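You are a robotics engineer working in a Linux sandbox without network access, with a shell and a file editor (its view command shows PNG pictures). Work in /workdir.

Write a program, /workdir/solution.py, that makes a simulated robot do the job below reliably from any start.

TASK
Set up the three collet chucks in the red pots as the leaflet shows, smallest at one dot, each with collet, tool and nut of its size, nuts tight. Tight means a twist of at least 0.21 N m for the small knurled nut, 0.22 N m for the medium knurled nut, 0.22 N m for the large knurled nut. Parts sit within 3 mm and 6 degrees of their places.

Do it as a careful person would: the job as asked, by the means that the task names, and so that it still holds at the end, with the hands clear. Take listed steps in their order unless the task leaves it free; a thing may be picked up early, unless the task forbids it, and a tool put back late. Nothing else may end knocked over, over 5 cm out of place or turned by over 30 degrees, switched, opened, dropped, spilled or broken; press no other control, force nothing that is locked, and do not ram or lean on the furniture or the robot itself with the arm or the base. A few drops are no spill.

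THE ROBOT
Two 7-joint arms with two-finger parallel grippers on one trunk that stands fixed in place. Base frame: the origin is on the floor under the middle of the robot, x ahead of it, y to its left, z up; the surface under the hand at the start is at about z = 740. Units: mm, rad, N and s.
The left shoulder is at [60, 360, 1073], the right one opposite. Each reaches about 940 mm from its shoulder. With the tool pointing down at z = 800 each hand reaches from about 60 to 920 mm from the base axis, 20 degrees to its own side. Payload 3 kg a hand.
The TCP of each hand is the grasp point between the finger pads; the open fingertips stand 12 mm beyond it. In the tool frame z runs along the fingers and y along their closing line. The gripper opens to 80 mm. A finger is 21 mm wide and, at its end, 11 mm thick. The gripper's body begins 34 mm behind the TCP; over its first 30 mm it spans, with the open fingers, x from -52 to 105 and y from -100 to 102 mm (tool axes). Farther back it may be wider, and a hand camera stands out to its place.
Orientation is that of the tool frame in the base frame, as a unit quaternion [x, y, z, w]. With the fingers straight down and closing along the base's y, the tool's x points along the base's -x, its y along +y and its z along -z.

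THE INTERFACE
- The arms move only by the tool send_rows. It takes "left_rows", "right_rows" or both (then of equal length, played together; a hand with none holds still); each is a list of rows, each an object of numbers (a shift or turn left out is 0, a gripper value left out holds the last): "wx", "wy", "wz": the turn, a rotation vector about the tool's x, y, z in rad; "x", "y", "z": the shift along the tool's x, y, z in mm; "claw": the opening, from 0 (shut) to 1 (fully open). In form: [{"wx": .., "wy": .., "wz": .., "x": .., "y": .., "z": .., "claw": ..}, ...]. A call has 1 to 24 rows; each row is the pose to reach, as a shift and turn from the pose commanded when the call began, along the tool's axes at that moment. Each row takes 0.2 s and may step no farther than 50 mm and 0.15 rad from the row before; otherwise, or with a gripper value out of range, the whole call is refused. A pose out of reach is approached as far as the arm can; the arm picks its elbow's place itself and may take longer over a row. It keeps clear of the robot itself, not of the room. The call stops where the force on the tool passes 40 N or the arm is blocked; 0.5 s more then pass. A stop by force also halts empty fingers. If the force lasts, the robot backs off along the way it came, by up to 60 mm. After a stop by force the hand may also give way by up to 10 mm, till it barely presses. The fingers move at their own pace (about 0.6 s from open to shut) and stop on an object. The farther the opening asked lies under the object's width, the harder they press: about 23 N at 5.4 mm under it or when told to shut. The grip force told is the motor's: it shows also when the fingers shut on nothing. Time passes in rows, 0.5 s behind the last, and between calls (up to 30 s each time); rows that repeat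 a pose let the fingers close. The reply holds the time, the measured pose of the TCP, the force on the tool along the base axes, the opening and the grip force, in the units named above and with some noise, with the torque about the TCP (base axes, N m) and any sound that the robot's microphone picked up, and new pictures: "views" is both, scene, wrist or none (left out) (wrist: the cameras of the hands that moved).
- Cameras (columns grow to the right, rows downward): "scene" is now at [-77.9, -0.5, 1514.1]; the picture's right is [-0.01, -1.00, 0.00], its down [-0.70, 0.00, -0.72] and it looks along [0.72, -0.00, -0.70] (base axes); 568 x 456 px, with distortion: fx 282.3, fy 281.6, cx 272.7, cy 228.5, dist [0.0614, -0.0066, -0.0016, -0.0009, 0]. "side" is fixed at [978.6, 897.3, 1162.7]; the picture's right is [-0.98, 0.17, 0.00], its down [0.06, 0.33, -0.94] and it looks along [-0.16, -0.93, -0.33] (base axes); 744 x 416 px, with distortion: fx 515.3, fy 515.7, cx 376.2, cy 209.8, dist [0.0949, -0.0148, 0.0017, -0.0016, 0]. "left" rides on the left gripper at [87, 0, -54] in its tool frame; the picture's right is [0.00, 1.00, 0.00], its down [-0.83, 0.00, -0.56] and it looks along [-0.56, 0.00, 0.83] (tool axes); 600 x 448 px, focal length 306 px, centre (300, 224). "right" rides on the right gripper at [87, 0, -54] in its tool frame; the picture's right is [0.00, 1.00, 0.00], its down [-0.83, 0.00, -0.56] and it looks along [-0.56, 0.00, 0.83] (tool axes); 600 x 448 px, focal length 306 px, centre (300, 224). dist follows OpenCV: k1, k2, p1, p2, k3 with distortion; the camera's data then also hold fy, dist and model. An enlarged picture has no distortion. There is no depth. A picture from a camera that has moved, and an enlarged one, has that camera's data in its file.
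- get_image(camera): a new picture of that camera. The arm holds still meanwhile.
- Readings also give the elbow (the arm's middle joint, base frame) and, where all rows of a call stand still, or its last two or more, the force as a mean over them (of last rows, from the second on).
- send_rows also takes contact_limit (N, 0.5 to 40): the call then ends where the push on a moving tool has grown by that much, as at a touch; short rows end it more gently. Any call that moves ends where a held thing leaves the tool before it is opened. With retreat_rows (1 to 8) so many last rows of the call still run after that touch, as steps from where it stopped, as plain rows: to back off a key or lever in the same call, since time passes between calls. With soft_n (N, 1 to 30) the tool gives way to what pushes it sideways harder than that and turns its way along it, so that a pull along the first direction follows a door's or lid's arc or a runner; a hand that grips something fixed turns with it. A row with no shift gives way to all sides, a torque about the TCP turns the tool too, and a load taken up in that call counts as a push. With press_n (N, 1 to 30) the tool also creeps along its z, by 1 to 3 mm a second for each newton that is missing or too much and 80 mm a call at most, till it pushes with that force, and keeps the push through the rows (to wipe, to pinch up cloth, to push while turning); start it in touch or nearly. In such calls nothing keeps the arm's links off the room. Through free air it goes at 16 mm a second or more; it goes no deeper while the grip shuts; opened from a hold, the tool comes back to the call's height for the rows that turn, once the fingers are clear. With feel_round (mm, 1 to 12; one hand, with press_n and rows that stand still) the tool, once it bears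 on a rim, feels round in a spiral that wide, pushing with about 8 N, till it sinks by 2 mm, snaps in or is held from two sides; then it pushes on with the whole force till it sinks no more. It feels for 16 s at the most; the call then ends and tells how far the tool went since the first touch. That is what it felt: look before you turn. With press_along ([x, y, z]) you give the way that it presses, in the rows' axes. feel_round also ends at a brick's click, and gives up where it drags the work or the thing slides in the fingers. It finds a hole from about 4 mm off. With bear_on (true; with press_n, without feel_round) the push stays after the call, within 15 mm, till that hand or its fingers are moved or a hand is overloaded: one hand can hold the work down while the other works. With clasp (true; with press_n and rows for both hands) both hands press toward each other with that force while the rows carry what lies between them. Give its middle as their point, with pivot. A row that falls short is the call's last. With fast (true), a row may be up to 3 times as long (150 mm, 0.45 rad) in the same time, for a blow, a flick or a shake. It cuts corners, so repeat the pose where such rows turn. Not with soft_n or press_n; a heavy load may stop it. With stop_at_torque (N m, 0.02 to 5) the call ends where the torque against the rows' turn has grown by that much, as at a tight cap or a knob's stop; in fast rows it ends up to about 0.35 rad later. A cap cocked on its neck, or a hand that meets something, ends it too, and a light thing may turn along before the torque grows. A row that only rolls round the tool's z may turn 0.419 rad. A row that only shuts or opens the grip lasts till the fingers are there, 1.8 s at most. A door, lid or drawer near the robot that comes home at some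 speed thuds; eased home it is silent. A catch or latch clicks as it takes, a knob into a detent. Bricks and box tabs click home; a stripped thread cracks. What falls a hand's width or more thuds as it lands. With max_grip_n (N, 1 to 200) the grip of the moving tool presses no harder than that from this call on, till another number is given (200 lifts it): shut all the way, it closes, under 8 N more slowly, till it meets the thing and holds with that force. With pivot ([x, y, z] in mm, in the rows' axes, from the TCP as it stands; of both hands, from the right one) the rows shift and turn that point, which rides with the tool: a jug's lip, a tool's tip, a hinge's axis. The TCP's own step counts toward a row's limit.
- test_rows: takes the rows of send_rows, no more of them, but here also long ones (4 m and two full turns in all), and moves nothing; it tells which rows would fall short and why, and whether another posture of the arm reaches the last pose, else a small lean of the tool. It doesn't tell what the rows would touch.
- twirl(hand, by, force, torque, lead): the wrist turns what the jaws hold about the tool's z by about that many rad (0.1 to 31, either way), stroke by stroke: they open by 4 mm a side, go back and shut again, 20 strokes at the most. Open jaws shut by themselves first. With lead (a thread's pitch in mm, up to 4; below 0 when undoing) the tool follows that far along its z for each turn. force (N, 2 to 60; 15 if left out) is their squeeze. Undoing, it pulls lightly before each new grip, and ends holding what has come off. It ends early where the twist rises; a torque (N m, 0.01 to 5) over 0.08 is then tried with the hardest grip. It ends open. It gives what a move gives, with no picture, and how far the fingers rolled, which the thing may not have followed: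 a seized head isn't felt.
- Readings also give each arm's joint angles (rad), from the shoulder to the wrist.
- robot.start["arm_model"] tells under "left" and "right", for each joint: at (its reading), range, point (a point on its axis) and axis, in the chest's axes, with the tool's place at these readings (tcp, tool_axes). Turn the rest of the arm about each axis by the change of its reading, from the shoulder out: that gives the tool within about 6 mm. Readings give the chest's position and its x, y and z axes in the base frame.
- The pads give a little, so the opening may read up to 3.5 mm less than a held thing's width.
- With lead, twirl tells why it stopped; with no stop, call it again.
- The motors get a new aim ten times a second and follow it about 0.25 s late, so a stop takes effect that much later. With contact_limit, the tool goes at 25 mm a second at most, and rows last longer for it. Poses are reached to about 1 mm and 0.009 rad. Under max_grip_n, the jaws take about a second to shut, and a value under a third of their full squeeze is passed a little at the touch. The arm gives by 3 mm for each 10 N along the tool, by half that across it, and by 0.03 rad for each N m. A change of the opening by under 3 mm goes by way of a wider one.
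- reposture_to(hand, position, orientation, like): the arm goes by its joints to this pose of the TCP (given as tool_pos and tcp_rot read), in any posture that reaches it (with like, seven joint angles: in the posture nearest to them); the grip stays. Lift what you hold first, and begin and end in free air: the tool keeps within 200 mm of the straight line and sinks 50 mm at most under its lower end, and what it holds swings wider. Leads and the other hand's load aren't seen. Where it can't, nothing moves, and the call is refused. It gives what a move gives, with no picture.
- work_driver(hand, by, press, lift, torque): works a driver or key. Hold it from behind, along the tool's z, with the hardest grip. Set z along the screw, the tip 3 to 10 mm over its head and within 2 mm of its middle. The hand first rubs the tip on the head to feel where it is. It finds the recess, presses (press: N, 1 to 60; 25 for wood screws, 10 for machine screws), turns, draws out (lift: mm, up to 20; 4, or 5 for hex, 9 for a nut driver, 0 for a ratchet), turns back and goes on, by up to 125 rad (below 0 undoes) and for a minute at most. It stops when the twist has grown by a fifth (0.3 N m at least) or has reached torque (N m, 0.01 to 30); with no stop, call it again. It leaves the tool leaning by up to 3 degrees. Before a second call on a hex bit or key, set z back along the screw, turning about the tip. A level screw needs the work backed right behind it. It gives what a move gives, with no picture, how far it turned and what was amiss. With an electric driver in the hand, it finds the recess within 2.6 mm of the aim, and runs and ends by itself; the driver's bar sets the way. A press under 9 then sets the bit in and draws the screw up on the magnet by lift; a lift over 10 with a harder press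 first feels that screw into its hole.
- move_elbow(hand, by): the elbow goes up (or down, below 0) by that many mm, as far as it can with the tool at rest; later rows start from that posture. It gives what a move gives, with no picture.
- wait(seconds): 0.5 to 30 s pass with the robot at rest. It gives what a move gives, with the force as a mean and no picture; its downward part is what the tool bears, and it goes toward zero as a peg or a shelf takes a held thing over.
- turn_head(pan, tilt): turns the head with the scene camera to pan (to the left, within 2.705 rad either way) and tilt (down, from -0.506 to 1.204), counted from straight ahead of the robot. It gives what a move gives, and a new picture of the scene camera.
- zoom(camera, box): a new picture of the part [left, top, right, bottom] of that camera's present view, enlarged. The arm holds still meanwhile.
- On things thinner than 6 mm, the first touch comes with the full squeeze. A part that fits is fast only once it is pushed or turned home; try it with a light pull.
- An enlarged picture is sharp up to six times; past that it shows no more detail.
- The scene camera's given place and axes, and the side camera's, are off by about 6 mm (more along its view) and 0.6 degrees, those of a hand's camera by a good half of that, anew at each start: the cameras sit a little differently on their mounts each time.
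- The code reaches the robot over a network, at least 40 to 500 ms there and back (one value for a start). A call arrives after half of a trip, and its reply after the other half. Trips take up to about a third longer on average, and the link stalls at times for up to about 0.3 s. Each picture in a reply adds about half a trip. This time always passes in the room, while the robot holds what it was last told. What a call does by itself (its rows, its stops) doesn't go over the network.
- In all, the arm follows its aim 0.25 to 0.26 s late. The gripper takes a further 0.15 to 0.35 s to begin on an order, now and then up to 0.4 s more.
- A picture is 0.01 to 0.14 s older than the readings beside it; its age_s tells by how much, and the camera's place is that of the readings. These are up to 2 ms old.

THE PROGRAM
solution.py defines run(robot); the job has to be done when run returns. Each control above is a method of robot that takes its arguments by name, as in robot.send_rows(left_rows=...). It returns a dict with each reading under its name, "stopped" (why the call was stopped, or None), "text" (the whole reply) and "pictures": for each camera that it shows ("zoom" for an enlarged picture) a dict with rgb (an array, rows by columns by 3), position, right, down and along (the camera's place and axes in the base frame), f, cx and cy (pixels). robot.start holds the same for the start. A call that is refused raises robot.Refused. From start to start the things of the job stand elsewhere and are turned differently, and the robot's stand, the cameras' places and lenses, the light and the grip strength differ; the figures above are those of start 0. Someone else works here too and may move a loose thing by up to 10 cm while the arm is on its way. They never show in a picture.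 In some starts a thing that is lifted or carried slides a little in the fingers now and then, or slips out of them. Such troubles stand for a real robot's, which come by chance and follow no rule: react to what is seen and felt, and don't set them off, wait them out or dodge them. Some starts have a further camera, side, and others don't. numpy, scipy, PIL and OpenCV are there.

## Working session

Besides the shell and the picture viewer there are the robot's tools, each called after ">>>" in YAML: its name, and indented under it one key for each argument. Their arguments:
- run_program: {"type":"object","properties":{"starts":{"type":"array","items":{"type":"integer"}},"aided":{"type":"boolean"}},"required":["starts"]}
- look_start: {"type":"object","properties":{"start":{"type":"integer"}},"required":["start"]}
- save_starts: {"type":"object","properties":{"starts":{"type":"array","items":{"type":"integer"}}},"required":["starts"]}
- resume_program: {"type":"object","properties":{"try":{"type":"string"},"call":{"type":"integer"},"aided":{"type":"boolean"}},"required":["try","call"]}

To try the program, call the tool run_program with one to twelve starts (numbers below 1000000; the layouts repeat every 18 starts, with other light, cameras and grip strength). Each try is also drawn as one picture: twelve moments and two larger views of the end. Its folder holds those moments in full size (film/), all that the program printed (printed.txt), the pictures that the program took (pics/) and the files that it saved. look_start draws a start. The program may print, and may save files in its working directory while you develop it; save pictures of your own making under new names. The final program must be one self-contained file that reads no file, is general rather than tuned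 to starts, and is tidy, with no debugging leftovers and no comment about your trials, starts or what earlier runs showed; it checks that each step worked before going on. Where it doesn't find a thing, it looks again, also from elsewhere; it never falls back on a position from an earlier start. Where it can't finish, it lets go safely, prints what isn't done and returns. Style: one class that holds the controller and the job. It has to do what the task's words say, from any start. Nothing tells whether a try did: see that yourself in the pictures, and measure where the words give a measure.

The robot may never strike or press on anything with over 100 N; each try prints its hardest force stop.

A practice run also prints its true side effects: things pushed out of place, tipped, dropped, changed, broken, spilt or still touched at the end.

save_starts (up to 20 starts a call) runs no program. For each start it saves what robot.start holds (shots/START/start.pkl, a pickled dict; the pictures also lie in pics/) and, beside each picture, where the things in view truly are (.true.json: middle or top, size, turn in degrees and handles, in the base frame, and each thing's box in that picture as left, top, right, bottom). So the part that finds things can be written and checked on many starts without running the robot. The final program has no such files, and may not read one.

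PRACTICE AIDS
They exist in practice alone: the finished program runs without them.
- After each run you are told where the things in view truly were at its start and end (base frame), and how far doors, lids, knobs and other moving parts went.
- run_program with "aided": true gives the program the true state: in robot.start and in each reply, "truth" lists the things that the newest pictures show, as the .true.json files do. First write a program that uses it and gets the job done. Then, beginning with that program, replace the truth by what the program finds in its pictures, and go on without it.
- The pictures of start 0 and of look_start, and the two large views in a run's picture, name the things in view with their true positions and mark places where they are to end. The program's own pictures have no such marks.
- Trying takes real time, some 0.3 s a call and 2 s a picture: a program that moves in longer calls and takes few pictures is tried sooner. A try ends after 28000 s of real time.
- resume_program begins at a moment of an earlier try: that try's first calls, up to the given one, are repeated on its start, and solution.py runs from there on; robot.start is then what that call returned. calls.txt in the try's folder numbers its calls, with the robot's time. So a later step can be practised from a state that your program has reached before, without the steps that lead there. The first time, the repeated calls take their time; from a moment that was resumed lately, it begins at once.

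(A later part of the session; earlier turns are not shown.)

```bash
cd /workdir; ls; wc -l src/*.py; cat src/d_parts.py
```

```text
__pycache__
build.sh
dev
pics
runs
shots
sol.py
solution.py
src
start0
tmp
   206 src/a_head.py
    30 src/b_init.py
   359 src/c_see.py
   414 src/d_parts.py
   228 src/e_move.py
   246 src/f_plan.py
   345 src/g_job.py
   158 src/z_debug.py
  1986 total
    # ---------------------------------------------------------------- finding parts

    @staticmethod
    def cells(points):
        cell = np.round((points[..., :2] - CORNER) / CELL).astype(int)
        return np.clip(cell[..., 1], 0, GRID[0] - 1), np.clip(cell[..., 0], 0, GRID[1] - 1)

    @staticmethod
    def middle(part, pose=None):
        pose = pose or part.pose
        return pose.foot + pose.axis * (np.mean(FLANGE) if part.kind == 'chuck' else part.shape.length / 2)

    @staticmethod
    def lying_tilt(part):
        """The tilt at which a part lies on a level surface."""
        (r, z), tilts = part.shape.skin.T, np.radians(np.arange(70, 90.1, .5))[:, None]
        return tilts[(np.cos(tilts) * (part.shape.length * .45 - z) + np.sin(tilts) * r).max(1).argmin(), 0]

    def rest_pose(self, part, place, height, tilt=0., azimuth=0.):
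        """The pose with the part's middle over a place and its lowest point at a height."""
        r, z = part.shape.skin.T
        pose = Record(foot=np.zeros(3), axis=tilted(tilt, azimuth))
        pose.foot = np.r_[place[:2] - self.middle(part, pose)[:2],
                          TABLE + height - (z * np.cos(tilt) - r * np.sin(tilt)).min()]
        return pose

    def scan(self, views, part, poses, spread, step):
        """Slides each pose over the table to where it meets the most edges; the best come first."""
        steps = np.arange(-spread, spread + .1, step)
        shifts, tried = np.array([(x, y, 0) for x in steps for y in steps]), []
        for pose in poses:
            found, total = self.support(views, lambda view: self.outline(view, part.shape, pose), shifts)
            merit = found - .15 * total
            tried.append(Record(foot=pose.foot + shifts[merit.argmax()], axis=pose.axis, merit=merit.max()))
        return sorted(tried, key=lambda pose: -pose.merit)

    def discount(self, views, part, pose):
        """Marks down the fit of a lying tool whose edges go on beyond its ends, or that floats or is sunk in."""
        found, total = self.support(views, lambda view: self.outline(view, part.shape, pose),
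                                    pose.axis * (part.shape.length + 3) * np.array([[-1], [1]]))
        share = np.clip(2 * (1 - (found / (total + 15)).max() / max(pose.match, .01)), 0, 1)
        line = pose.foot + np.linspace(-4, part.shape.length + 4, 40)[:, None] * pose.axis
        floor = self.heights[self.cells(line)]
        gaps = line[:, 2] - part.shape.radius - TABLE - floor
        if gaps.reshape(2, -1).min(1).max() > 1.2 or np.mean((gaps < -2.5) & (floor == PLATE[2])) > .3:
            share *= .7
        pose.match, pose.merit = pose.match * share, pose.merit - abs(pose.merit) * (1 - share)
        return pose

    def settle(self, stages, part, pose, rests=True):
        """Polishes a pose from coarse views to fine; one that rests leaves its rest only if that fits better."""
        loose, upright, free = np.diag([4, 4, 4, .1, .1, .1]), abs(pose.axis[2]) > .999, pose
        for views in stages:
            pose = self.polish(views, part.shape, pose, loose[[0, 1, 5]], (1.6, 1.))
            free = self.polish(views, part.shape, free, loose, (1.6, 1.))
        if part.kind == 'tool' and upright:
            return pose
        if part.kind == 'tool' and rests:
            return max((self.discount(stages[-1], part, fit) for fit in (pose, free)), key=lambda fit: fit.merit)
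        moved = np.linalg.norm(free.axis - pose.axis) > .025 or abs(free.foot[2] - pose.foot[2]) > 1.2
        return free if free.match > pose.match + rests * (.04 if upright else .02) and (moved or not rests) else pose

    def check_ends(self, views, part, pose):
        """Turns the pose of a lying tool end for end if need be: along its shank the shading changes least."""
        changes, counts = np.zeros(2), np.full(2, 1e-6)
        for view in views:
            side = unit(np.cross(pose.axis, view.eye - pose.foot)) * part.shape.radius
            points = (pose.foot + np.linspace(.06, .94, 41)[:, None] * part.shape.length * pose.axis +
                      np.linspace(-.6, .6, 5)[:, None, None] * side)
            shade = np.log(self.sample(view.tone, self.project(view, points))[..., 1] + 10)
            seen = self.in_sight(points + UP * part.shape.radius, view.eye)
            seen = (seen[:, 1:] & seen[:, :-1]).reshape(5, 2, 20)
            changes += (np.minimum(abs(np.diff(shade)), .1).reshape(5, 2, 20) * seen).sum((0, 2))
            counts += seen.sum((0, 2))
        if changes[0] * counts[1] > changes[1] * counts[0]:
            pose.foot, pose.axis = pose.foot + pose.axis * part.shape.length, -pose.axis

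    def credible(self, views, part, pose):
        """Whether a fit has edges enough and the colour of its part, not that of the table or a white fixture.

        The sides of a standing tool may mirror the table.
        """
        points, colours = placed(part.shape.cloud[::3] * (.8, .8, 1), pose), np.zeros((1, 4))
        for view in views:
            seen = self.sample(np.dstack([view.tone, view.bare]), self.project(view, points)[None])[0]
            colours = np.vstack([colours, seen[self.in_sight(points, view.eye)]])
        red, green, blue, _ = np.median(colours, 0)
        darkest, brightest = TOOL_SHADE[part.size] if part.kind == 'tool' else (0, 255)
        white = green > 100 and red * 1.02 > blue > red * .8 and pose.axis[2] < .8
        bare = colours[:, 3].mean() > (.7 if part.kind == 'tool' and pose.axis[2] > .99 and pose.match > PLAIN else .3)
        return (pose.match > SEEN and pose.merit > LEAST_MERIT[part.kind] and not bare and
                darkest < green < brightest and not white and (red > 1.3 * blue) == (part.kind == 'collet'))

    def floors(self, kind, place):
        """The heights on which a part near a place may rest, the likeliest first."""
        around = place + np.linspace(0, 14, 8)[:, None, None] * heading(YAWS)[:, :2]
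        levels, counts = np.unique(self.ground[self.cells(around)], return_counts=True)
        in_rack = kind in RACKS and np.linalg.norm(self.holes[kind] - place, axis=1).min() < 10
        return ([RACKS[kind].floor] if in_rack else []) + list(map(float, levels[np.argsort(-counts)[:2]]))

    def upright_fits(self, stages, part, place):
        """Poses near a place in which a part stands on either end, or sits in a pot."""
        tilts = (0, np.pi)[:1 + (part.kind in ('collet', 'nut'))]
        in_pot = np.linalg.norm(self.pots - place, axis=1).min() < 12
        heights = SEAT_TOP[part.kind] - part.shape.length + np.array(RISES[part.kind])
        poses = [self.rest_pose(part, place, height, tilt)
                 for height in (heights if in_pot else self.floors(part.kind, place)) for tilt in tilts]
        if not in_pot:
            far = self.scan(stages[0], part, poses, 18, 1.5)[:2]
            poses = far + self.scan(stages[1], part, poses[:len(tilts)], 6, 1)
        poses = self.scan(stages[1], part, poses, 2, .8)[:2]
        return [self.settle(stages[1:], part, pose, not in_pot) for pose in poses]

    def wedged_fits(self, stages, part, place):
        """Poses in which a tool leans, stuck in the mouth of the collet at a place."""
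        poses = [Record(foot=np.r_[place, TABLE + SEAT_TOP['collet'] - depth], axis=tilted(tilt, azimuth))
                 for depth, tilt in ((9, .08), (6, .16), (4, .24)) for azimuth in YAWS]
        return [self.settle(stages[1:], part, pose, False) for pose in self.scan(stages[1], part, poses, 1, 1)[:3]]

    def without_plate(self, view):
        """A view with the rim of the pots' plate blanked out, lest it outshine a dark part that lies next to it."""
        u, v = self.local(Record(at=self.pots.mean(0), yaw=self.row))
        beyond = np.float32(np.maximum(abs(u) - PLATE[0] / 2, abs(v) - PLATE[1] / 2))
        top, foot = (cv2.warpPerspective(beyond, self.plane(view, z), view.clear.shape[::-1]) for z in (PLATE[2], 0))
        return Record(**dict(vars(view), edges=view.edges * ((top < -1.2) | (np.minimum(top, foot) > 1.2))[..., None]))

    def lying_fits(self, stages, parts, place, lengthwise):
        """For each of some parts of one kind, poses near a place in which it lies or leans."""
        kind = parts[0].kind
        model, found = self.parts[kind, round(np.mean([part.size for part in parts]))], [[] for _ in parts]
        azimuths = np.radians(np.arange(0, 360, 4 if kind == 'tool' else 8))
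        if lengthwise is not None:
            azimuths = azimuths[abs(wrap(azimuths - lengthwise, np.pi)) < .35]
        views, step = stages[0], 1.8
        if kind == 'tool':
            stages = [list(map(self.without_plate, stage)) for stage in stages]
            views, step = stages[1], 1.2
        for height in self.floors(kind, place)[:2]:
            poses = [self.rest_pose(model, place, height, self.lying_tilt(model) - raised, azimuth)
                     for raised in (0, .25, .5, .75)[:4 if kind == 'chuck' else 2] for azimuth in azimuths]
            rough = [(self.middle(model, pose), np.arccos(pose.axis[2]) - self.lying_tilt(model),
                      np.arctan2(pose.axis[1], pose.axis[0]))
                     for pose in self.scan(views, model, poses, 18, step)[:4]]
            for middle, tilt, azimuth in rough + [(rough[0][0], -rough[0][1], rough[0][2] + np.pi)]:
                for part, fits in zip(parts, found):
                    pose = self.rest_pose(part, middle, height, tilt + self.lying_tilt(part), azimuth)
                    fits.append(self.settle(stages, part, self.scan(views, part, [pose], 5, 1)[0]))
        return found

    def identify(self, stages, parts, place, lengthwise=None):
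        """For each of some parts of one kind, its best pose near a place, if any; lengthwise hints at its azimuth."""
        found = [[pose for pose in self.upright_fits(stages, part, place) if self.credible(stages[0], part, pose)]
                 for part in parts]
        holes, others = np.vstack([self.pots, self.holes['tool']]), []
        hole = np.linalg.norm(holes - place, axis=1).argmin()
        if parts[0].kind == 'tool' and np.linalg.norm(holes[hole] - place) < 10:
            if hole < len(self.pots) and not any(found):
                others = [self.wedged_fits(stages, part, holes[hole]) for part in parts]
        elif lengthwise is not None or not any(pose.match > PLAIN for poses in found for pose in poses):
            others = self.lying_fits(stages, parts, place, lengthwise)
        for part, poses, more in zip(parts, found, others):
            poses += [pose for pose in more if self.credible(stages[0], part, pose)]
        return [max(poses, key=lambda pose: pose.merit, default=None) for poses in found]

    def find_slots(self, views, part, pose):
        """The azimuth of the slots in the flange of a standing chuck: where their edges show and the rims do not."""
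        half, steps = SLOT_HALF_WIDTH, (np.arange(6)[:, None] + .5) / 6
        mouth, arc = np.sqrt(FLANGE_RADIUS ** 2 - half ** 2), np.linspace(-.28, .28, 6)
        corners = np.array([(mouth, -half, 0), (SLOT_FLOOR, -half, 0), (SLOT_FLOOR, half, 0), (mouth, half, 0)])
        lines = [(a + UP * z, b + UP * z) for z in FLANGE for a, b in zip(corners, corners[1:])]
        lines += [(corner + UP * FLANGE[0], corner + UP * FLANGE[1]) for corner in corners[::3]]
        notch = np.vstack([a + (b - a) * steps for a, b in lines]), np.repeat([(b - a) / 6 for a, b in lines], 6, 0)
        rims = (np.vstack([FLANGE_RADIUS * heading(arc) + UP * z for z in np.add(FLANGE, (.6, -.7))]),
                2.7 * np.tile(heading(arc + np.pi / 2), (2, 1)))
        upright = turn(np.cross(UP, pose.axis))

        def found(azimuth, points, tangents):
            def draw(view):
                eye = (view.eye - pose.foot) @ frame
                top = points * (1, 1, 0) + UP * np.maximum(points[:, 2:], FLANGE[1])
                seen = self.unhidden(part.shape, top, eye) & ((points[:, 2] > FLANGE[1] - 1) | (eye[0] > abs(eye[1])))
                return pose.foot + points[seen] @ frame.T, tangents[seen] @ frame.T

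            length = 0
            for frame in (upright @ turn(UP * azimuth), upright @ turn(UP * (azimuth + np.pi))):
                on_edges, total = self.support(views, draw)
                length += on_edges[0] - .15 * total[0]
            return length

        azimuths = np.radians(np.arange(0, 180, 1.5))
        score = np.array([found(azimuth, *notch) - found(azimuth, *rims) for azimuth in azimuths])
        near = azimuths[score.argmax()] + np.radians(np.arange(-3, 3.1, .25))
        return near[np.convolve([found(azimuth, *notch) for azimuth in near], np.hanning(9), 'same').argmax()]

    def snap(self, hand, window=None):
        """A picture from a hand at rest, whole or enlarged, its camera placed by the reading of the TCP."""
        self.call('wait', seconds=.5)
        reply = self.call('zoom', camera=hand, box=window) if window else self.call('get_image', camera=hand)
        picture = dict(reply['pictures']['zoom' if window else hand])
        axes = np.stack([picture[key] for key in ('right', 'down', 'along')], 1)
        picture['position'] = self.tool(hand)[0] + axes @ (CAMERA_AT @ CAMERA_AXES)
        return picture

    def survey(self):
        """Wide pictures of the table from both hands."""
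        views = []
        for hand, side in HANDS.items():
            for x, y, yaw, lean in SURVEY:
                angles = yaw * side, np.radians(lean), 0
                eye = x, y * side, self.survey_height
                self.travel(hand, np.r_[eye - attitude(angles) @ CAMERA_AT, angles], gap=80)
                views.append(self.view(hand, self.snap(hand)))
        self.paint(views)
        return views

    def spot(self, kind, place, height, lengthwise=None):
        part = self.parts[kind, 1]
        return Record(kind=kind, place=place, lengthwise=lengthwise, shape=part.shape,
                      pose=self.rest_pose(part, place, height))

    def pot_spots(self, part):
        """The seats into which a part may have fallen, its own first."""
        return [self.spot(part.kind, self.pots[size], SEAT_TOP[part.kind] - part.shape.length)
                for size in np.roll(range(3), -part.size)]

    def find_spots(self, views):
        """Notes where the colours say that parts may be, the likeliest of each kind first."""
        free = (cv2.erode(self.bench.astype(np.uint8), np.ones((15, 15), np.uint8)) > 0) & ~self.leaflet
        table = free & (self.ground == 0)
        seeds = [('chuck', self.peaks(self.vote(views, 'dark', 26) * table, 18, .3)),
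                 ('chuck', self.peaks(self.vote(views, 'dark', 62) * free * (self.ground != PLATE[2]), 20, .45)),
                 ('collet', self.peaks(self.vote(views, 'gold', 16) * free, 7, .35)),
                 ('tool', self.holes['tool']),
                 ('nut', self.peaks(self.vote(views, 'dark', 14) * table, 13, .5))]
        self.spots = []
        self.chart()
        spots = []
        for kind, places in seeds:
            for place in [] if all(self.parts[kind, size].pose for size in range(3)) else places:
                floor = RACKS[kind].floor if kind in RACKS and self.ground[self.cells(place)] > PLATE[2] else 0
                spot = self.spot(kind, place, floor)
                fits = [(self.scan(views, part, [self.rest_pose(part, place, floor)], 4.5, 1.5)[0], part.shape)
                        for part in self.parts.values() if part.kind == kind]
                spot.pose, spot.shape = max(fits, key=lambda fit: fit[0].merit)
                spots.append(spot)
        standing = [spot for spot in spots if spot.pose.merit > 0]
        spots = sorted(standing, key=lambda spot: -spot.pose.merit) + [
            spot for spot in spots if all(np.linalg.norm(spot.place - other.place) > 20 for other in standing)]
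        self.spots = [spot for spot in spots if not self.explained(spot)]
        self.chart()

    def new_spots(self, views, kind):
        """The places in reach, other than those of known parts, where something has come since the first survey."""
        votes = np.max([self.vote(views, 'new', height) * (abs(self.ground + 8 - height) < 9)
                        for height in (5, 14, 20, 38, 64)], 0)
        votes *= self.bench & ~self.leaflet & (self.spans().min(0) < REACH)
        joined = cv2.morphologyEx((votes > .42).astype(np.uint8), cv2.MORPH_CLOSE, np.ones((3, 3), np.uint8))
        count, labels = cv2.connectedComponents(joined)
        weights, spots = np.bincount(labels.ravel(), votes.ravel(), count) * (np.arange(count) > 0), []
        for label in np.argsort(-weights)[:min((weights > 8).sum(), 6)]:
            points = CORNER + CELL * np.argwhere(labels == label)[:, ::-1]
            spread, axes = np.linalg.eigh(np.cov(points.T))
            slender = kind == 'tool' and spread[1] > 5 * spread[0]
            spots.append(self.spot(kind, points.mean(0), np.median(self.ground[labels == label]),
                                   np.arctan2(axes[1, 1], axes[0, 1]) if slender else None))
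        return spots

    def explained(self, spot):
        """Whether a known part stands or lies at a spot, other than a seated one that may carry what is sought."""
        for part in self.parts.values():
            if part.pose and not (part.done and part.kind != spot.kind):
                offset, axis = spot.place - part.pose.foot[:2], part.pose.axis[:2]
                along = np.clip(offset @ axis / max(axis @ axis, 1e-6), 0, part.shape.length)
                if np.linalg.norm(offset - along * axis) < part.shape.radius + 3:
                    return True
        return False

    def vantage(self, spot, slant, hands, unlike, distances=(190., 270.)):
        """A hand and a stance from which its camera sees a spot at a slant.

        It is best far round from the yaws in unlike, and not where the spot was lately looked at from in vain.
        """
        yaw, lean, distance = (a.ravel() for a in np.meshgrid(YAWS, (0, .3, -.25), distances))
        eyes = spot + distance[:, None] * tilted(slant, yaw + np.pi)
        ring = spot + 12 * heading(YAWS[::3])
        cost = abs(lean) * 2 + (distance - distances[0]) / 60 + sum(1 + np.cos(yaw - other) for other in unlike)
        cost += 6 * (1 - np.array([self.in_sight(ring, eye).mean() for eye in eyes]))
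        cost += sum(1.5 * (abs(wrap(yaw - other)) < .5) for place, other in self.looks
                    if np.linalg.norm(place - spot) < 25)
        cost[abs(slant + lean - CAMERA_PITCH + .16) > .32] = np.inf
        angles, choices = np.c_[yaw, lean, 0 * yaw], []
        for hand in hands:
            stances = np.c_[eyes - attitude(angles) @ CAMERA_AT, angles]
            total = cost + self.strain(hand, stances)
            away = abs(stances - self.stance(hand))
            total += away[:, 3] * .5 + np.linalg.norm(away[:, :3], axis=1) / 400 + self.parked(hand)
            total[self.headroom(hand, stances, 80., WIDE) < 0] = np.inf
            choices += [(total[i], hand, stances[i]) for i in np.flatnonzero(np.isfinite(total))]
        for _, hand, stance in sorted(choices, key=lambda choice: choice[0])[:8]:
            if self.reachable(hand, stance):
                return hand, stance
        return None, None

    def look_round(self, spot, extent, slants, count, hands=HANDS, lift=0.):
        """Up to count shots of a spot from different sides, at the first of some slants that can be had."""
        shots, yaws = [], []
        for slant in slants:
            hand, stance = self.vantage(spot + UP * lift, slant, hands, yaws)
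            if hand:
                self.travel(hand, stance, gap=80)
                shots.append(self.shoot(hand, spot, extent))
                yaws.append(stance[3])
            if len(shots) == count:
                break
        if not shots:
            raise Trouble('there is no place to look from')
        self.looks += [(spot, yaw) for yaw in yaws]
        return shots

    def shoot(self, hand, spot, extent):
        """An enlarged picture round a spot, as views from coarse to fine."""
        place, axes = self.tool(hand)
        *across, depth = ((spot - place) @ axes - CAMERA_AT) @ CAMERA_AXES
        pixel = np.array(across) * CAMERA_FOCAL / depth + PICTURE / 2
        half = PICTURE / 2 * np.clip(extent * CAMERA_FOCAL / depth / (PICTURE[1] / 2), 1 / 6, 1)
        pixel = np.clip(pixel, half, PICTURE - half)
        picture = self.snap(hand, [round(v) for v in (*pixel - half, *pixel + half)])
        return [self.view(hand, picture, self.state[f'{hand}_finger_gap'], max(picture['f'] / depth / density, 1))
                for density in (.8, 1.6, 3.4)]

    def inspect(self, spot, parts, lengthwise=None):
        """Looks closely at a spot from two sides, and gives the shots and the best pose there for each part."""
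        self.chart(parts[0] if len(parts) == 1 else None)
        shots = self.look_round(spot, parts[-1].shape.length * .55 + 22, (.7, .25, .45, .9), 2)
        return shots, self.identify(list(zip(*shots)), parts, spot[:2], lengthwise)

    def calibrate(self):
        """Surveys the table, sets the cameras right and finds the fixtures."""
        for hand in HANDS:
            self.follow(hand, self.stance(hand) + RISE * max(PARK[2] - self.stance(hand)[2], 0))
        self.ground, self.spots = np.zeros(GRID, np.float32), []
        self.chart()
        views = self.survey()
        self.match_features(views)
        self.find_pots(views)
        self.refine_mounts(views)
        self.find_fixtures(views)
        self.find_spots(views)
        middle = np.r_[self.pots[1], TABLE + POT_TOP / 2]
        close = [shot[-1] for hand in reversed(HANDS)
                 for shot in self.look_round(middle, 115, (.7, .25) * 3, 4, [hand], POT_TOP / 2 + 15)]
        self.refine_mounts(views + close)
        self.read_dots(close)
        self.first_survey = [Record(tone=view.tone, plane=self.plane(view, 0)) for view in views]

    def get_bearings(self):
        """Calibrates, from another height again if the fixtures are not made out."""
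        for height in SURVEY_HEIGHTS:
            self.survey_height = height
            try:
                return self.calibrate()
            except FAULTS as trouble:
                print(f'{trouble}; looking again from elsewhere')
        raise Trouble('the things on the table were not made out')

    def accept(self, part, pose, shots):
        part.pose, part.first, part.doubtful, pose.slots = pose, part.first or pose, False, None
        views, self.looks = [shot[-1] for shot in shots], []
        if part.kind == 'chuck' and pose.axis[2] > .99:
            pose.slots = self.find_slots(views, part, pose)
        if part.kind == 'tool' and pose.axis[2] < .9:
            self.check_ends(views, part, pose)

    def try_spots(self, kind, spots):
        """Inspects spots until all parts of a kind are known, sharing the sizes out among what is seen."""
        parts = [part for part in self.parts.values() if part.kind == kind and not part.done]
        known, sightings, worth, shares = [part.pose for part in parts], [], [], []
        for spot in spots:
            if all(part.pose for part in parts) or self.explained(spot):
                continue
            middle = np.r_[spot.place, self.middle(parts[0], spot.pose)[2]]
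            try:
                sightings.append(self.inspect(middle, parts, spot.lengthwise))
            except Trouble as trouble:
                print(f'{trouble}; looking at the next place')
                continue
            worth.append([pose.merit if pose and (pose.match > PLAIN or not before) else 0
                          for pose, before in zip(sightings[-1][1], known)])
            shares = [(i, j) for i, j in zip(*linear_sum_assignment(worth, maximize=True)) if worth[i][j] > 0]
            for j, part in enumerate(parts):
                part.pose = next((sightings[i][1][j] for i, share in shares if share == j), known[j])
        for i, j in shares:
            self.accept(parts[j], sightings[i][1][j], sightings[i][0])
        self.spots = [spot for spot in self.spots if spot.kind != kind and not self.explained(spot)]

    def look_again(self, part):
        """Inspects a part where it is thought to be; it is lost if it is not seen there."""
        shots, (pose,) = self.inspect(self.middle(part), [part])
        if pose:
            self.accept(part, pose, shots)
        else:
            part.pose = None

    def search(self, part):
        """Finds a part and the lost ones of its kind, with a new survey if the noted spots do not hold it."""
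        kind = part.kind
        self.try_spots(kind, [spot for spot in self.spots if spot.kind == kind] + self.pot_spots(part)[:1])
        if not part.pose:
            views = self.survey()
            self.mark_changes(views)
            self.find_spots(views)
            noted = [spot for spot in self.spots if spot.kind == kind]
            self.try_spots(kind, self.new_spots(views, kind) + noted + self.pot_spots(part))
```

```bash
cd /workdir; cat src/a_head.py src/b_init.py
```

```text
"""Sets up three collet chucks in the red pots: chucks, collets, tools, then nuts, tightened.

The hand cameras survey the table and are calibrated against each other and the pots. Every part
is a solid of revolution whose outline is fitted to the edges in the pictures. Grasps and paths
are chosen on a height map of what was found. Each part is handled until it is seen in its seat.
Units are mm, rad, N and s; heights in the constants count from the table.
"""
import itertools
from types import SimpleNamespace as Record

import cv2
import numpy as np
from scipy.optimize import least_squares, linear_sum_assignment
from scipy.spatial.transform import Rotation

HANDS = {'left': 1, 'right': -1}
UP, RISE = np.array([0., 0., 1.]), np.array([0., 0., 1., 0., 0., 0.])
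SIZES = ('small', 'medium', 'large')
KINDS = ('chuck', 'collet', 'tool', 'nut')

# The height map and the colour votes share this grid over the work area.
CELL, CORNER, GRID = 2., np.array([150., -760.]), (760, 530)

# Fixtures.
TABLE, TABLE_COLOUR = 740., np.array([68., 90., 120.])
POT_PITCH, POT_FOOT, POT_TOP, POT_RADIUS, POT_BORE, KEY_OFFSET, KEY_HEIGHT = 90., 11.4, 63.3, 27., 16.2, 21.5, 7.
PLATE, DOT_RADIUS, DOT_PITCH, DOT_OFFSET = (270., 85., 10.), 5.6, 15., 34.
LEAFLET_WIDTH, LEAFLET_DEPTH, LEAFLET_HEIGHT, LEAFLET_SLOPE = 420., 193., 265., np.radians(65)
RACKS = {'chuck': Record(foot=(250., 100., 5.), block=(250., 70., 58.), floor=9., pitch=85.),
         'collet': Record(foot=(190., 38., 5.), block=(160., 38., 12.), floor=5., pitch=56.),
         'tool': Record(foot=(190., 36., 5.), block=(160., 35., 32.), floor=5., pitch=56.)}

# Parts, by size.
NOSE_RADIUS, FLANGE_RADIUS, FLANGE, CHUCK_LENGTH = (11., 12.5, 16.), 23., (50.4, 66.4), 102.4
SLOT_HALF_WIDTH, SLOT_FLOOR, CHUCK_BALANCE = 8.3, 16.1, 57.
COLLET_RADIUS, COLLET_FOOT, COLLET_LENGTH = (8.5, 10.5, 13.), (5.95, 7.45, 9.65), (27.5, 31.5, 34.)
TOOL_RADIUS, TOOL_LENGTH, TOOL_SHADE = (4., 5., 6.), (66., 70., 72.), ((5, 62), (62, 135), (34, 86))
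NUT_RADIUS, NUT_LENGTH, NUT_TRAVEL, THREAD_PITCH = (14., 17., 21.), 22.5, 6., 1.5
SEAT_TOP = {'chuck': 116.4, 'collet': 126., 'tool': 164., 'nut': 136.}
# The twist that shows a nut has met its seat, one just over what makes it tight, and the one aimed for.
TWIST_SEATED, TWIST_TIGHT, TWIST_AIMED = .11, .23, .33
# How far above its seat a part may be let go, and how deep it goes in from the first possible touch.
EARLY = {'chuck': 1., 'collet': 5., 'tool': 5., 'nut': 1.}
ENTRY = {'chuck': lambda size: 47., 'collet': lambda size: COLLET_LENGTH[size] - 9.6,
         'tool': lambda size: TOOL_LENGTH[size] - 38., 'nut': lambda size: 50.5}
# The heights above its seat at which a part in a pot is looked for.
RISES = {'chuck': (0, 4, 7, 12), 'collet': (0, 4, 8, 14), 'tool': (0, 8, 16, 24), 'nut': (-6, -3, 0, 4, 8)}
# How far short of its seat a part that has slid in the fingers may stop and still be in.
DROP_IN = {'chuck': 9., 'collet': 9., 'tool': 13., 'nut': 9.}
MOVE_COST, MOST_TRIES, SEARCH_TRIES, WRING_STROKES, WRING_STOPS = 3., 15, 3, 8, 3

# The share of an outline that must lie on edges for a part to count as seen, and as plainly standing.
SEEN, PLAIN = .28, .35
# The least length of outline that must do so, less a fifth of all in view.
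LEAST_MERIT = {'chuck': 30., 'collet': 11., 'tool': 3.5, 'nut': 17.}

# The robot.
CAMERA_AT, CAMERA_PITCH, CAMERA_FOCAL = np.array([87., 0., -53.]), np.radians(34.2), 305.8
CAMERA_AXES = np.array([[0, -np.cos(CAMERA_PITCH), -np.sin(CAMERA_PITCH)], [1, 0, 0],
                        [0, -np.sin(CAMERA_PITCH), np.cos(CAMERA_PITCH)]])
PICTURE = np.array([600, 448])
PAD_HALF, PAD_AHEAD, FINGER_HALF, FINGER_AHEAD = 8.75, 3.25, 10.5, 12.
FINGER = (((0, 13), (-6, 12)), ((3, 20), (-15, -6)), ((8, 27), (-34, -15)))
BODY = (((-22, 22), (-102, 102), (-44, -34)), ((-31, 31), (-102, 102), (-108, -44)),
        ((-52, -30), (-18, 18), (-82, -42)), ((60, 110), (-15, 15), (-86, -50)), ((30, 80), (-15, 15), (-100, -68)))
BULGE_AT, BULGE_RADIUS = np.array([0., 56., -68.5]), 46.
SHOULDER, UPPER_ARM, FOREARM, FOREARM_KINK = np.array([60., 360., 1073.]), 326.6, 392.8, .21
WRIST_BACK, WRIST_ASIDE, ARM_RADIUS, ELBOW_RADIUS, ELBOW_SWAY = 207., 88., 56., 92., .5
HOUSING_ASIDE, HOUSING_RADIUS, ROLL_RANGE = 50., 70., (-3.648, 2.077)
# How far from its shoulder the hand can still turn freely, and how far it gets to the table at all.
TURNING_REACH, REACH = 730., 870.
# Room to keep beside and under the fingers, the hand's body and the arm.
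TIGHT, CLOSE = ((2, .8), (2, 1), (8, 2)), ((2, .8), (6, 2), (12, 8))
ROOMY, WIDE = ((6, .8), (14, 6), (24, 20)), ((14, 15), (24, 15), (30, 20))
YAWS = np.radians(np.arange(0, 360, 15))
# How the hand may be rolled round a lying part and skewed across it, to fit between other things.
DODGES = np.radians(list(itertools.product((0, -8, 8, -16, 16, -26, 26), (0, -10, 10, -20, 20))))
SURVEY = ((330, 380, -.3, 9), (350, 80, .1, 9), (560, 170, 1.1, 22), (600, 430, -1.57, 0),
          (740, 60, -2.6, 22), (800, 330, -2.9, 19))
SURVEY_HEIGHTS, PARK = (1130., 1170., 1150.), np.array([350., 520., 1080.])


def unit(v):
    return v / np.maximum(np.linalg.norm(v, axis=-1, keepdims=True), 1e-9)


def wrap(angle, period=2 * np.pi):
    return (angle + period / 2) % period - period / 2


def turn(vector):
    return Rotation.from_rotvec(vector).as_matrix()


def heading(azimuth):
    return np.stack([np.cos(azimuth), np.sin(azimuth), np.zeros_like(azimuth)], -1)


def tilted(tilt, azimuth):
    """The axis that is tipped from the vertical by tilt toward azimuth."""
    return heading(azimuth) * np.sin(tilt) + UP * np.cos(tilt)


def attitude(angles):
    """Tool axes for a yaw, a lean of the fingers toward heading(yaw + pi), and a cant of their closing line."""
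    return Rotation.from_euler('ZXY', np.asarray(angles)[..., [0, 2, 1]] + (0, 0, np.pi)).as_matrix()


def angles_of(axes):
    return np.stack([np.arctan2(-axes[..., 0, 1], axes[..., 1, 1]), np.arctan2(axes[..., 2, 0], -axes[..., 2, 2]),
                     np.arcsin(axes[..., 2, 1])], -1)


def solid(skin, hollow, circles, faint=()):
    """A solid of revolution: its outside upward, its inside downward, and its plain and faint circles.

    All are given as pairs of radius and height.
    """
    skin, section = np.array(skin, float), np.array(skin + hollow, float)
    rings, limbs = [], []
    for r, z in (*circles, *faint):
        count, weight = int(np.clip(2.5 * r, 16, 48)), .35 if (r, z) in faint else 1.
        rings += [(r, z, a, weight * 2 * np.pi * r / count) for a in np.arange(count) * 2 * np.pi / count]
    for (r0, z0), (r1, z1) in zip(skin, skin[1:]):
        count = int(np.hypot(r1 - r0, z1 - z0) / 2.5) * (z1 - z0 > 2)
        limbs += [(r0 + (r1 - r0) * t, z0 + (z1 - z0) * t, (r1 - r0) / (z1 - z0), side, (z1 - z0) / count)
                  for t in (np.arange(count) + .5) / max(count, 1) for side in (-1, 1)]
    radius, length = section.max(0)
    filled = np.zeros((int(length * 4) + 9, int(radius * 8) + 17), np.uint8)
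    for side in (-1, 1):
        cv2.fillPoly(filled, [np.round(section * (4 * side, 4) + (filled.shape[1] // 2, 4)).astype(np.int32)], 1)
    inside = cv2.erode(filled, np.ones((3, 3), np.uint8))[:, filled.shape[1] // 2:] > 0
    hull = np.vstack([(0, 0), skin, (0, length)])
    cloud = [(r * np.cos(a), r * np.sin(a), z) for p, q in zip(hull, hull[1:])
             for r, z in np.linspace(p, q, int(np.linalg.norm(q - p) / 1.4) + 2)
             for a in np.linspace(0, 2 * np.pi, int(4.5 * r) + 2)]
    return Record(rings=np.array(rings), limbs=np.array(limbs).reshape(-1, 5), inside=inside,
                  skin=skin, cloud=np.array(cloud), radius=radius, length=length)


def box(x, y, z, step):
    """Points on the faces of a box."""
    grid = np.stack(np.meshgrid(*[np.linspace(a, b, int(np.ceil(abs(b - a) / step)) + 1) for a, b in (x, y, z)]), -1)
    points = grid.reshape(-1, 3)
    return points[((points == points.min(0)) | (points == points.max(0))).any(1)]


def ball(radius, count):
    """Points spread evenly over a sphere."""
    return radius * tilted(np.arccos(np.linspace(-1, 1, count))[:, None], np.arange(count) * 2.4)


def placed(points, pose):
    """Points of a solid's own frame, in the frame that its pose is given in."""
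    first = unit(np.cross(pose.axis, (.36, .48, .8)))
    return pose.foot + points @ np.stack([first, np.cross(pose.axis, first), pose.axis])


def shape_of(kind, size):
    nose, collet, tool = NOSE_RADIUS[size], COLLET_RADIUS[size], TOOL_RADIUS[size]
    if kind == 'chuck':
        (low, high), top, r = FLANGE, CHUCK_LENGTH, FLANGE_RADIUS
        flange = [(r, low + .6), (r, low + 6.8), (r, high - 5.2), (r, high - .7)]
        crown = [(nose, high), (nose, top - 11.2), (nose, top - .7), (nose - .9, top)]
        bore = [(collet, top - .7), (.77 * collet, top - 1.87 * collet)]
        return solid([(8.8, 0), (15.9, low - 2), (15.9, low), *flange, *crown],
                     [(collet + .7, top), *bore, (0, bore[1][1]), (0, 0)], [(8.8, 0), *flange, *crown, *bore])
    if kind == 'collet':
        top = COLLET_LENGTH[size]
        foot, crown = (COLLET_FOOT[size], .3), [(collet, top - 1.6), (collet - 1.25, top)]
        bore = [(tool + .2, top - .8), (tool + .2, 0)]
        skin = [(foot[0] - .3, 0), foot, (collet, top - 11), *crown]
        return solid(skin, [(tool + 1, top), *bore], [foot, *crown, *bore])
    if kind == 'tool':
        top, tool = TOOL_LENGTH[size], tool - .1
        stepped = [(tool, top - 17.5), (tool, top - 8.8), (2, top - 8.6), (2, top)]
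        tip = ([(tool, top - 2.4)], stepped, [(tool, top - 5.5)])[size]
        plain, fluted = (tip, []) if tip is stepped else ([], tip)
        return solid([(tool, 0), *tip, (0, top)], [(0, 0)], [(tool, 0), *plain], fluted)
    r, top = NUT_RADIUS[size] - .15, NUT_LENGTH
    skin = [(r - .4, 0), (r, .4), (r, top - 2.3), (r - 2.15, top)]
    hole = [(tool + .85, top - .9), (tool + .85, top - 3.6)]
    return solid(skin, [(tool + 1.7, top), *hole, (nose, top - 3.6), (nose, 0)], [*skin[1:], *hole, (nose, 0)])


def grips_of(kind, size):
    """Where a part can be held: height of the pads' middle, width, and least and most slant of the hand in degrees."""
    if kind == 'chuck':
        return (85., 2 * NOSE_RADIUS[size], 0, 90), (np.mean(FLANGE), 2 * FLANGE_RADIUS, 50, 130)
    if kind == 'collet':
        length, width = COLLET_LENGTH[size], 2 * COLLET_RADIUS[size]
        return (length - 1.5, width, 0, 100), (length - 7, width, 0, 180)
    if kind == 'tool':
        length, width = TOOL_LENGTH[size], 2 * TOOL_RADIUS[size]
        return (length - 18, width, 0, 120), (length / 2, width, 50, 130)
    return (NUT_LENGTH - .8, 2 * NUT_RADIUS[size], 0, 50), (NUT_LENGTH / 2, 2 * NUT_RADIUS[size], 0, 180)


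class Trouble(Exception):
    """A step did not go as planned."""


# A fit that finds nothing to work on in its pictures ends a step just as trouble does.
FAULTS = (Trouble, ValueError, cv2.error)


class Fitter:
    """The controller and the job."""

    def __init__(self, robot):
        self.robot = robot
        self.state = dict(robot.start)
        self.mount, self.mount_weight = {hand: np.zeros(6) for hand in HANDS}, None
        self.table_colour = dict.fromkeys(HANDS, TABLE_COLOUR)
        self.pots, self.row, self.holes = None, 0., {}
        self.bench = self.leaflet = self.first_survey = self.survey_height = None
        self.ground = np.zeros(GRID, np.float32)
        self.heights = self.layers = self.widened = None
        self.parts = {(kind, size): Record(kind=kind, size=size, name=f'{SIZES[size]} {kind}',
                                           shape=shape_of(kind, size), grips=grips_of(kind, size), pose=None,
                                           first=None, done=False, doubtful=False, jammed=False, failed=[],
                                           tries=0, setbacks=0)
                      for kind in KINDS for size in range(3)}
        self.spots, self.looks, self.carrying, self.lots = [], [], None, np.random.default_rng(0)
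        wall, mouth = [(POT_RADIUS, 0), (POT_RADIUS, POT_TOP - POT_FOOT)], (POT_BORE, POT_TOP - POT_FOOT)
        self.pot_shape = solid(wall, [mouth, (9, 3), (0, 3), (0, 0)], [*wall, mouth])
        self.finger = np.vstack([box((-FINGER_HALF, FINGER_HALF), *extent, 4.) for extent in FINGER])
        collar = [np.c_[radius * heading(YAWS)[:, :2], np.full(len(YAWS), -back)]
                  for radius in (45, 68, 90) for back in (108, 140)]
        bulges = [BULGE_AT * (1, side, 1) + ball(BULGE_RADIUS, 260) for side in (-1, 1)]
        body = np.vstack([box(*extent, 10.) for extent in BODY] + collar + bulges)
        self.body = body[np.linalg.norm(abs(body) - abs(BULGE_AT), axis=1) > BULGE_RADIUS - 1]
        inner = -tilted(np.arcsin(np.linspace(0, .9, 70) ** .5)[:, None], np.arange(70) * 2.4)
        self.bowl = np.vstack([inner, heading(YAWS)])
        self.chart()
```

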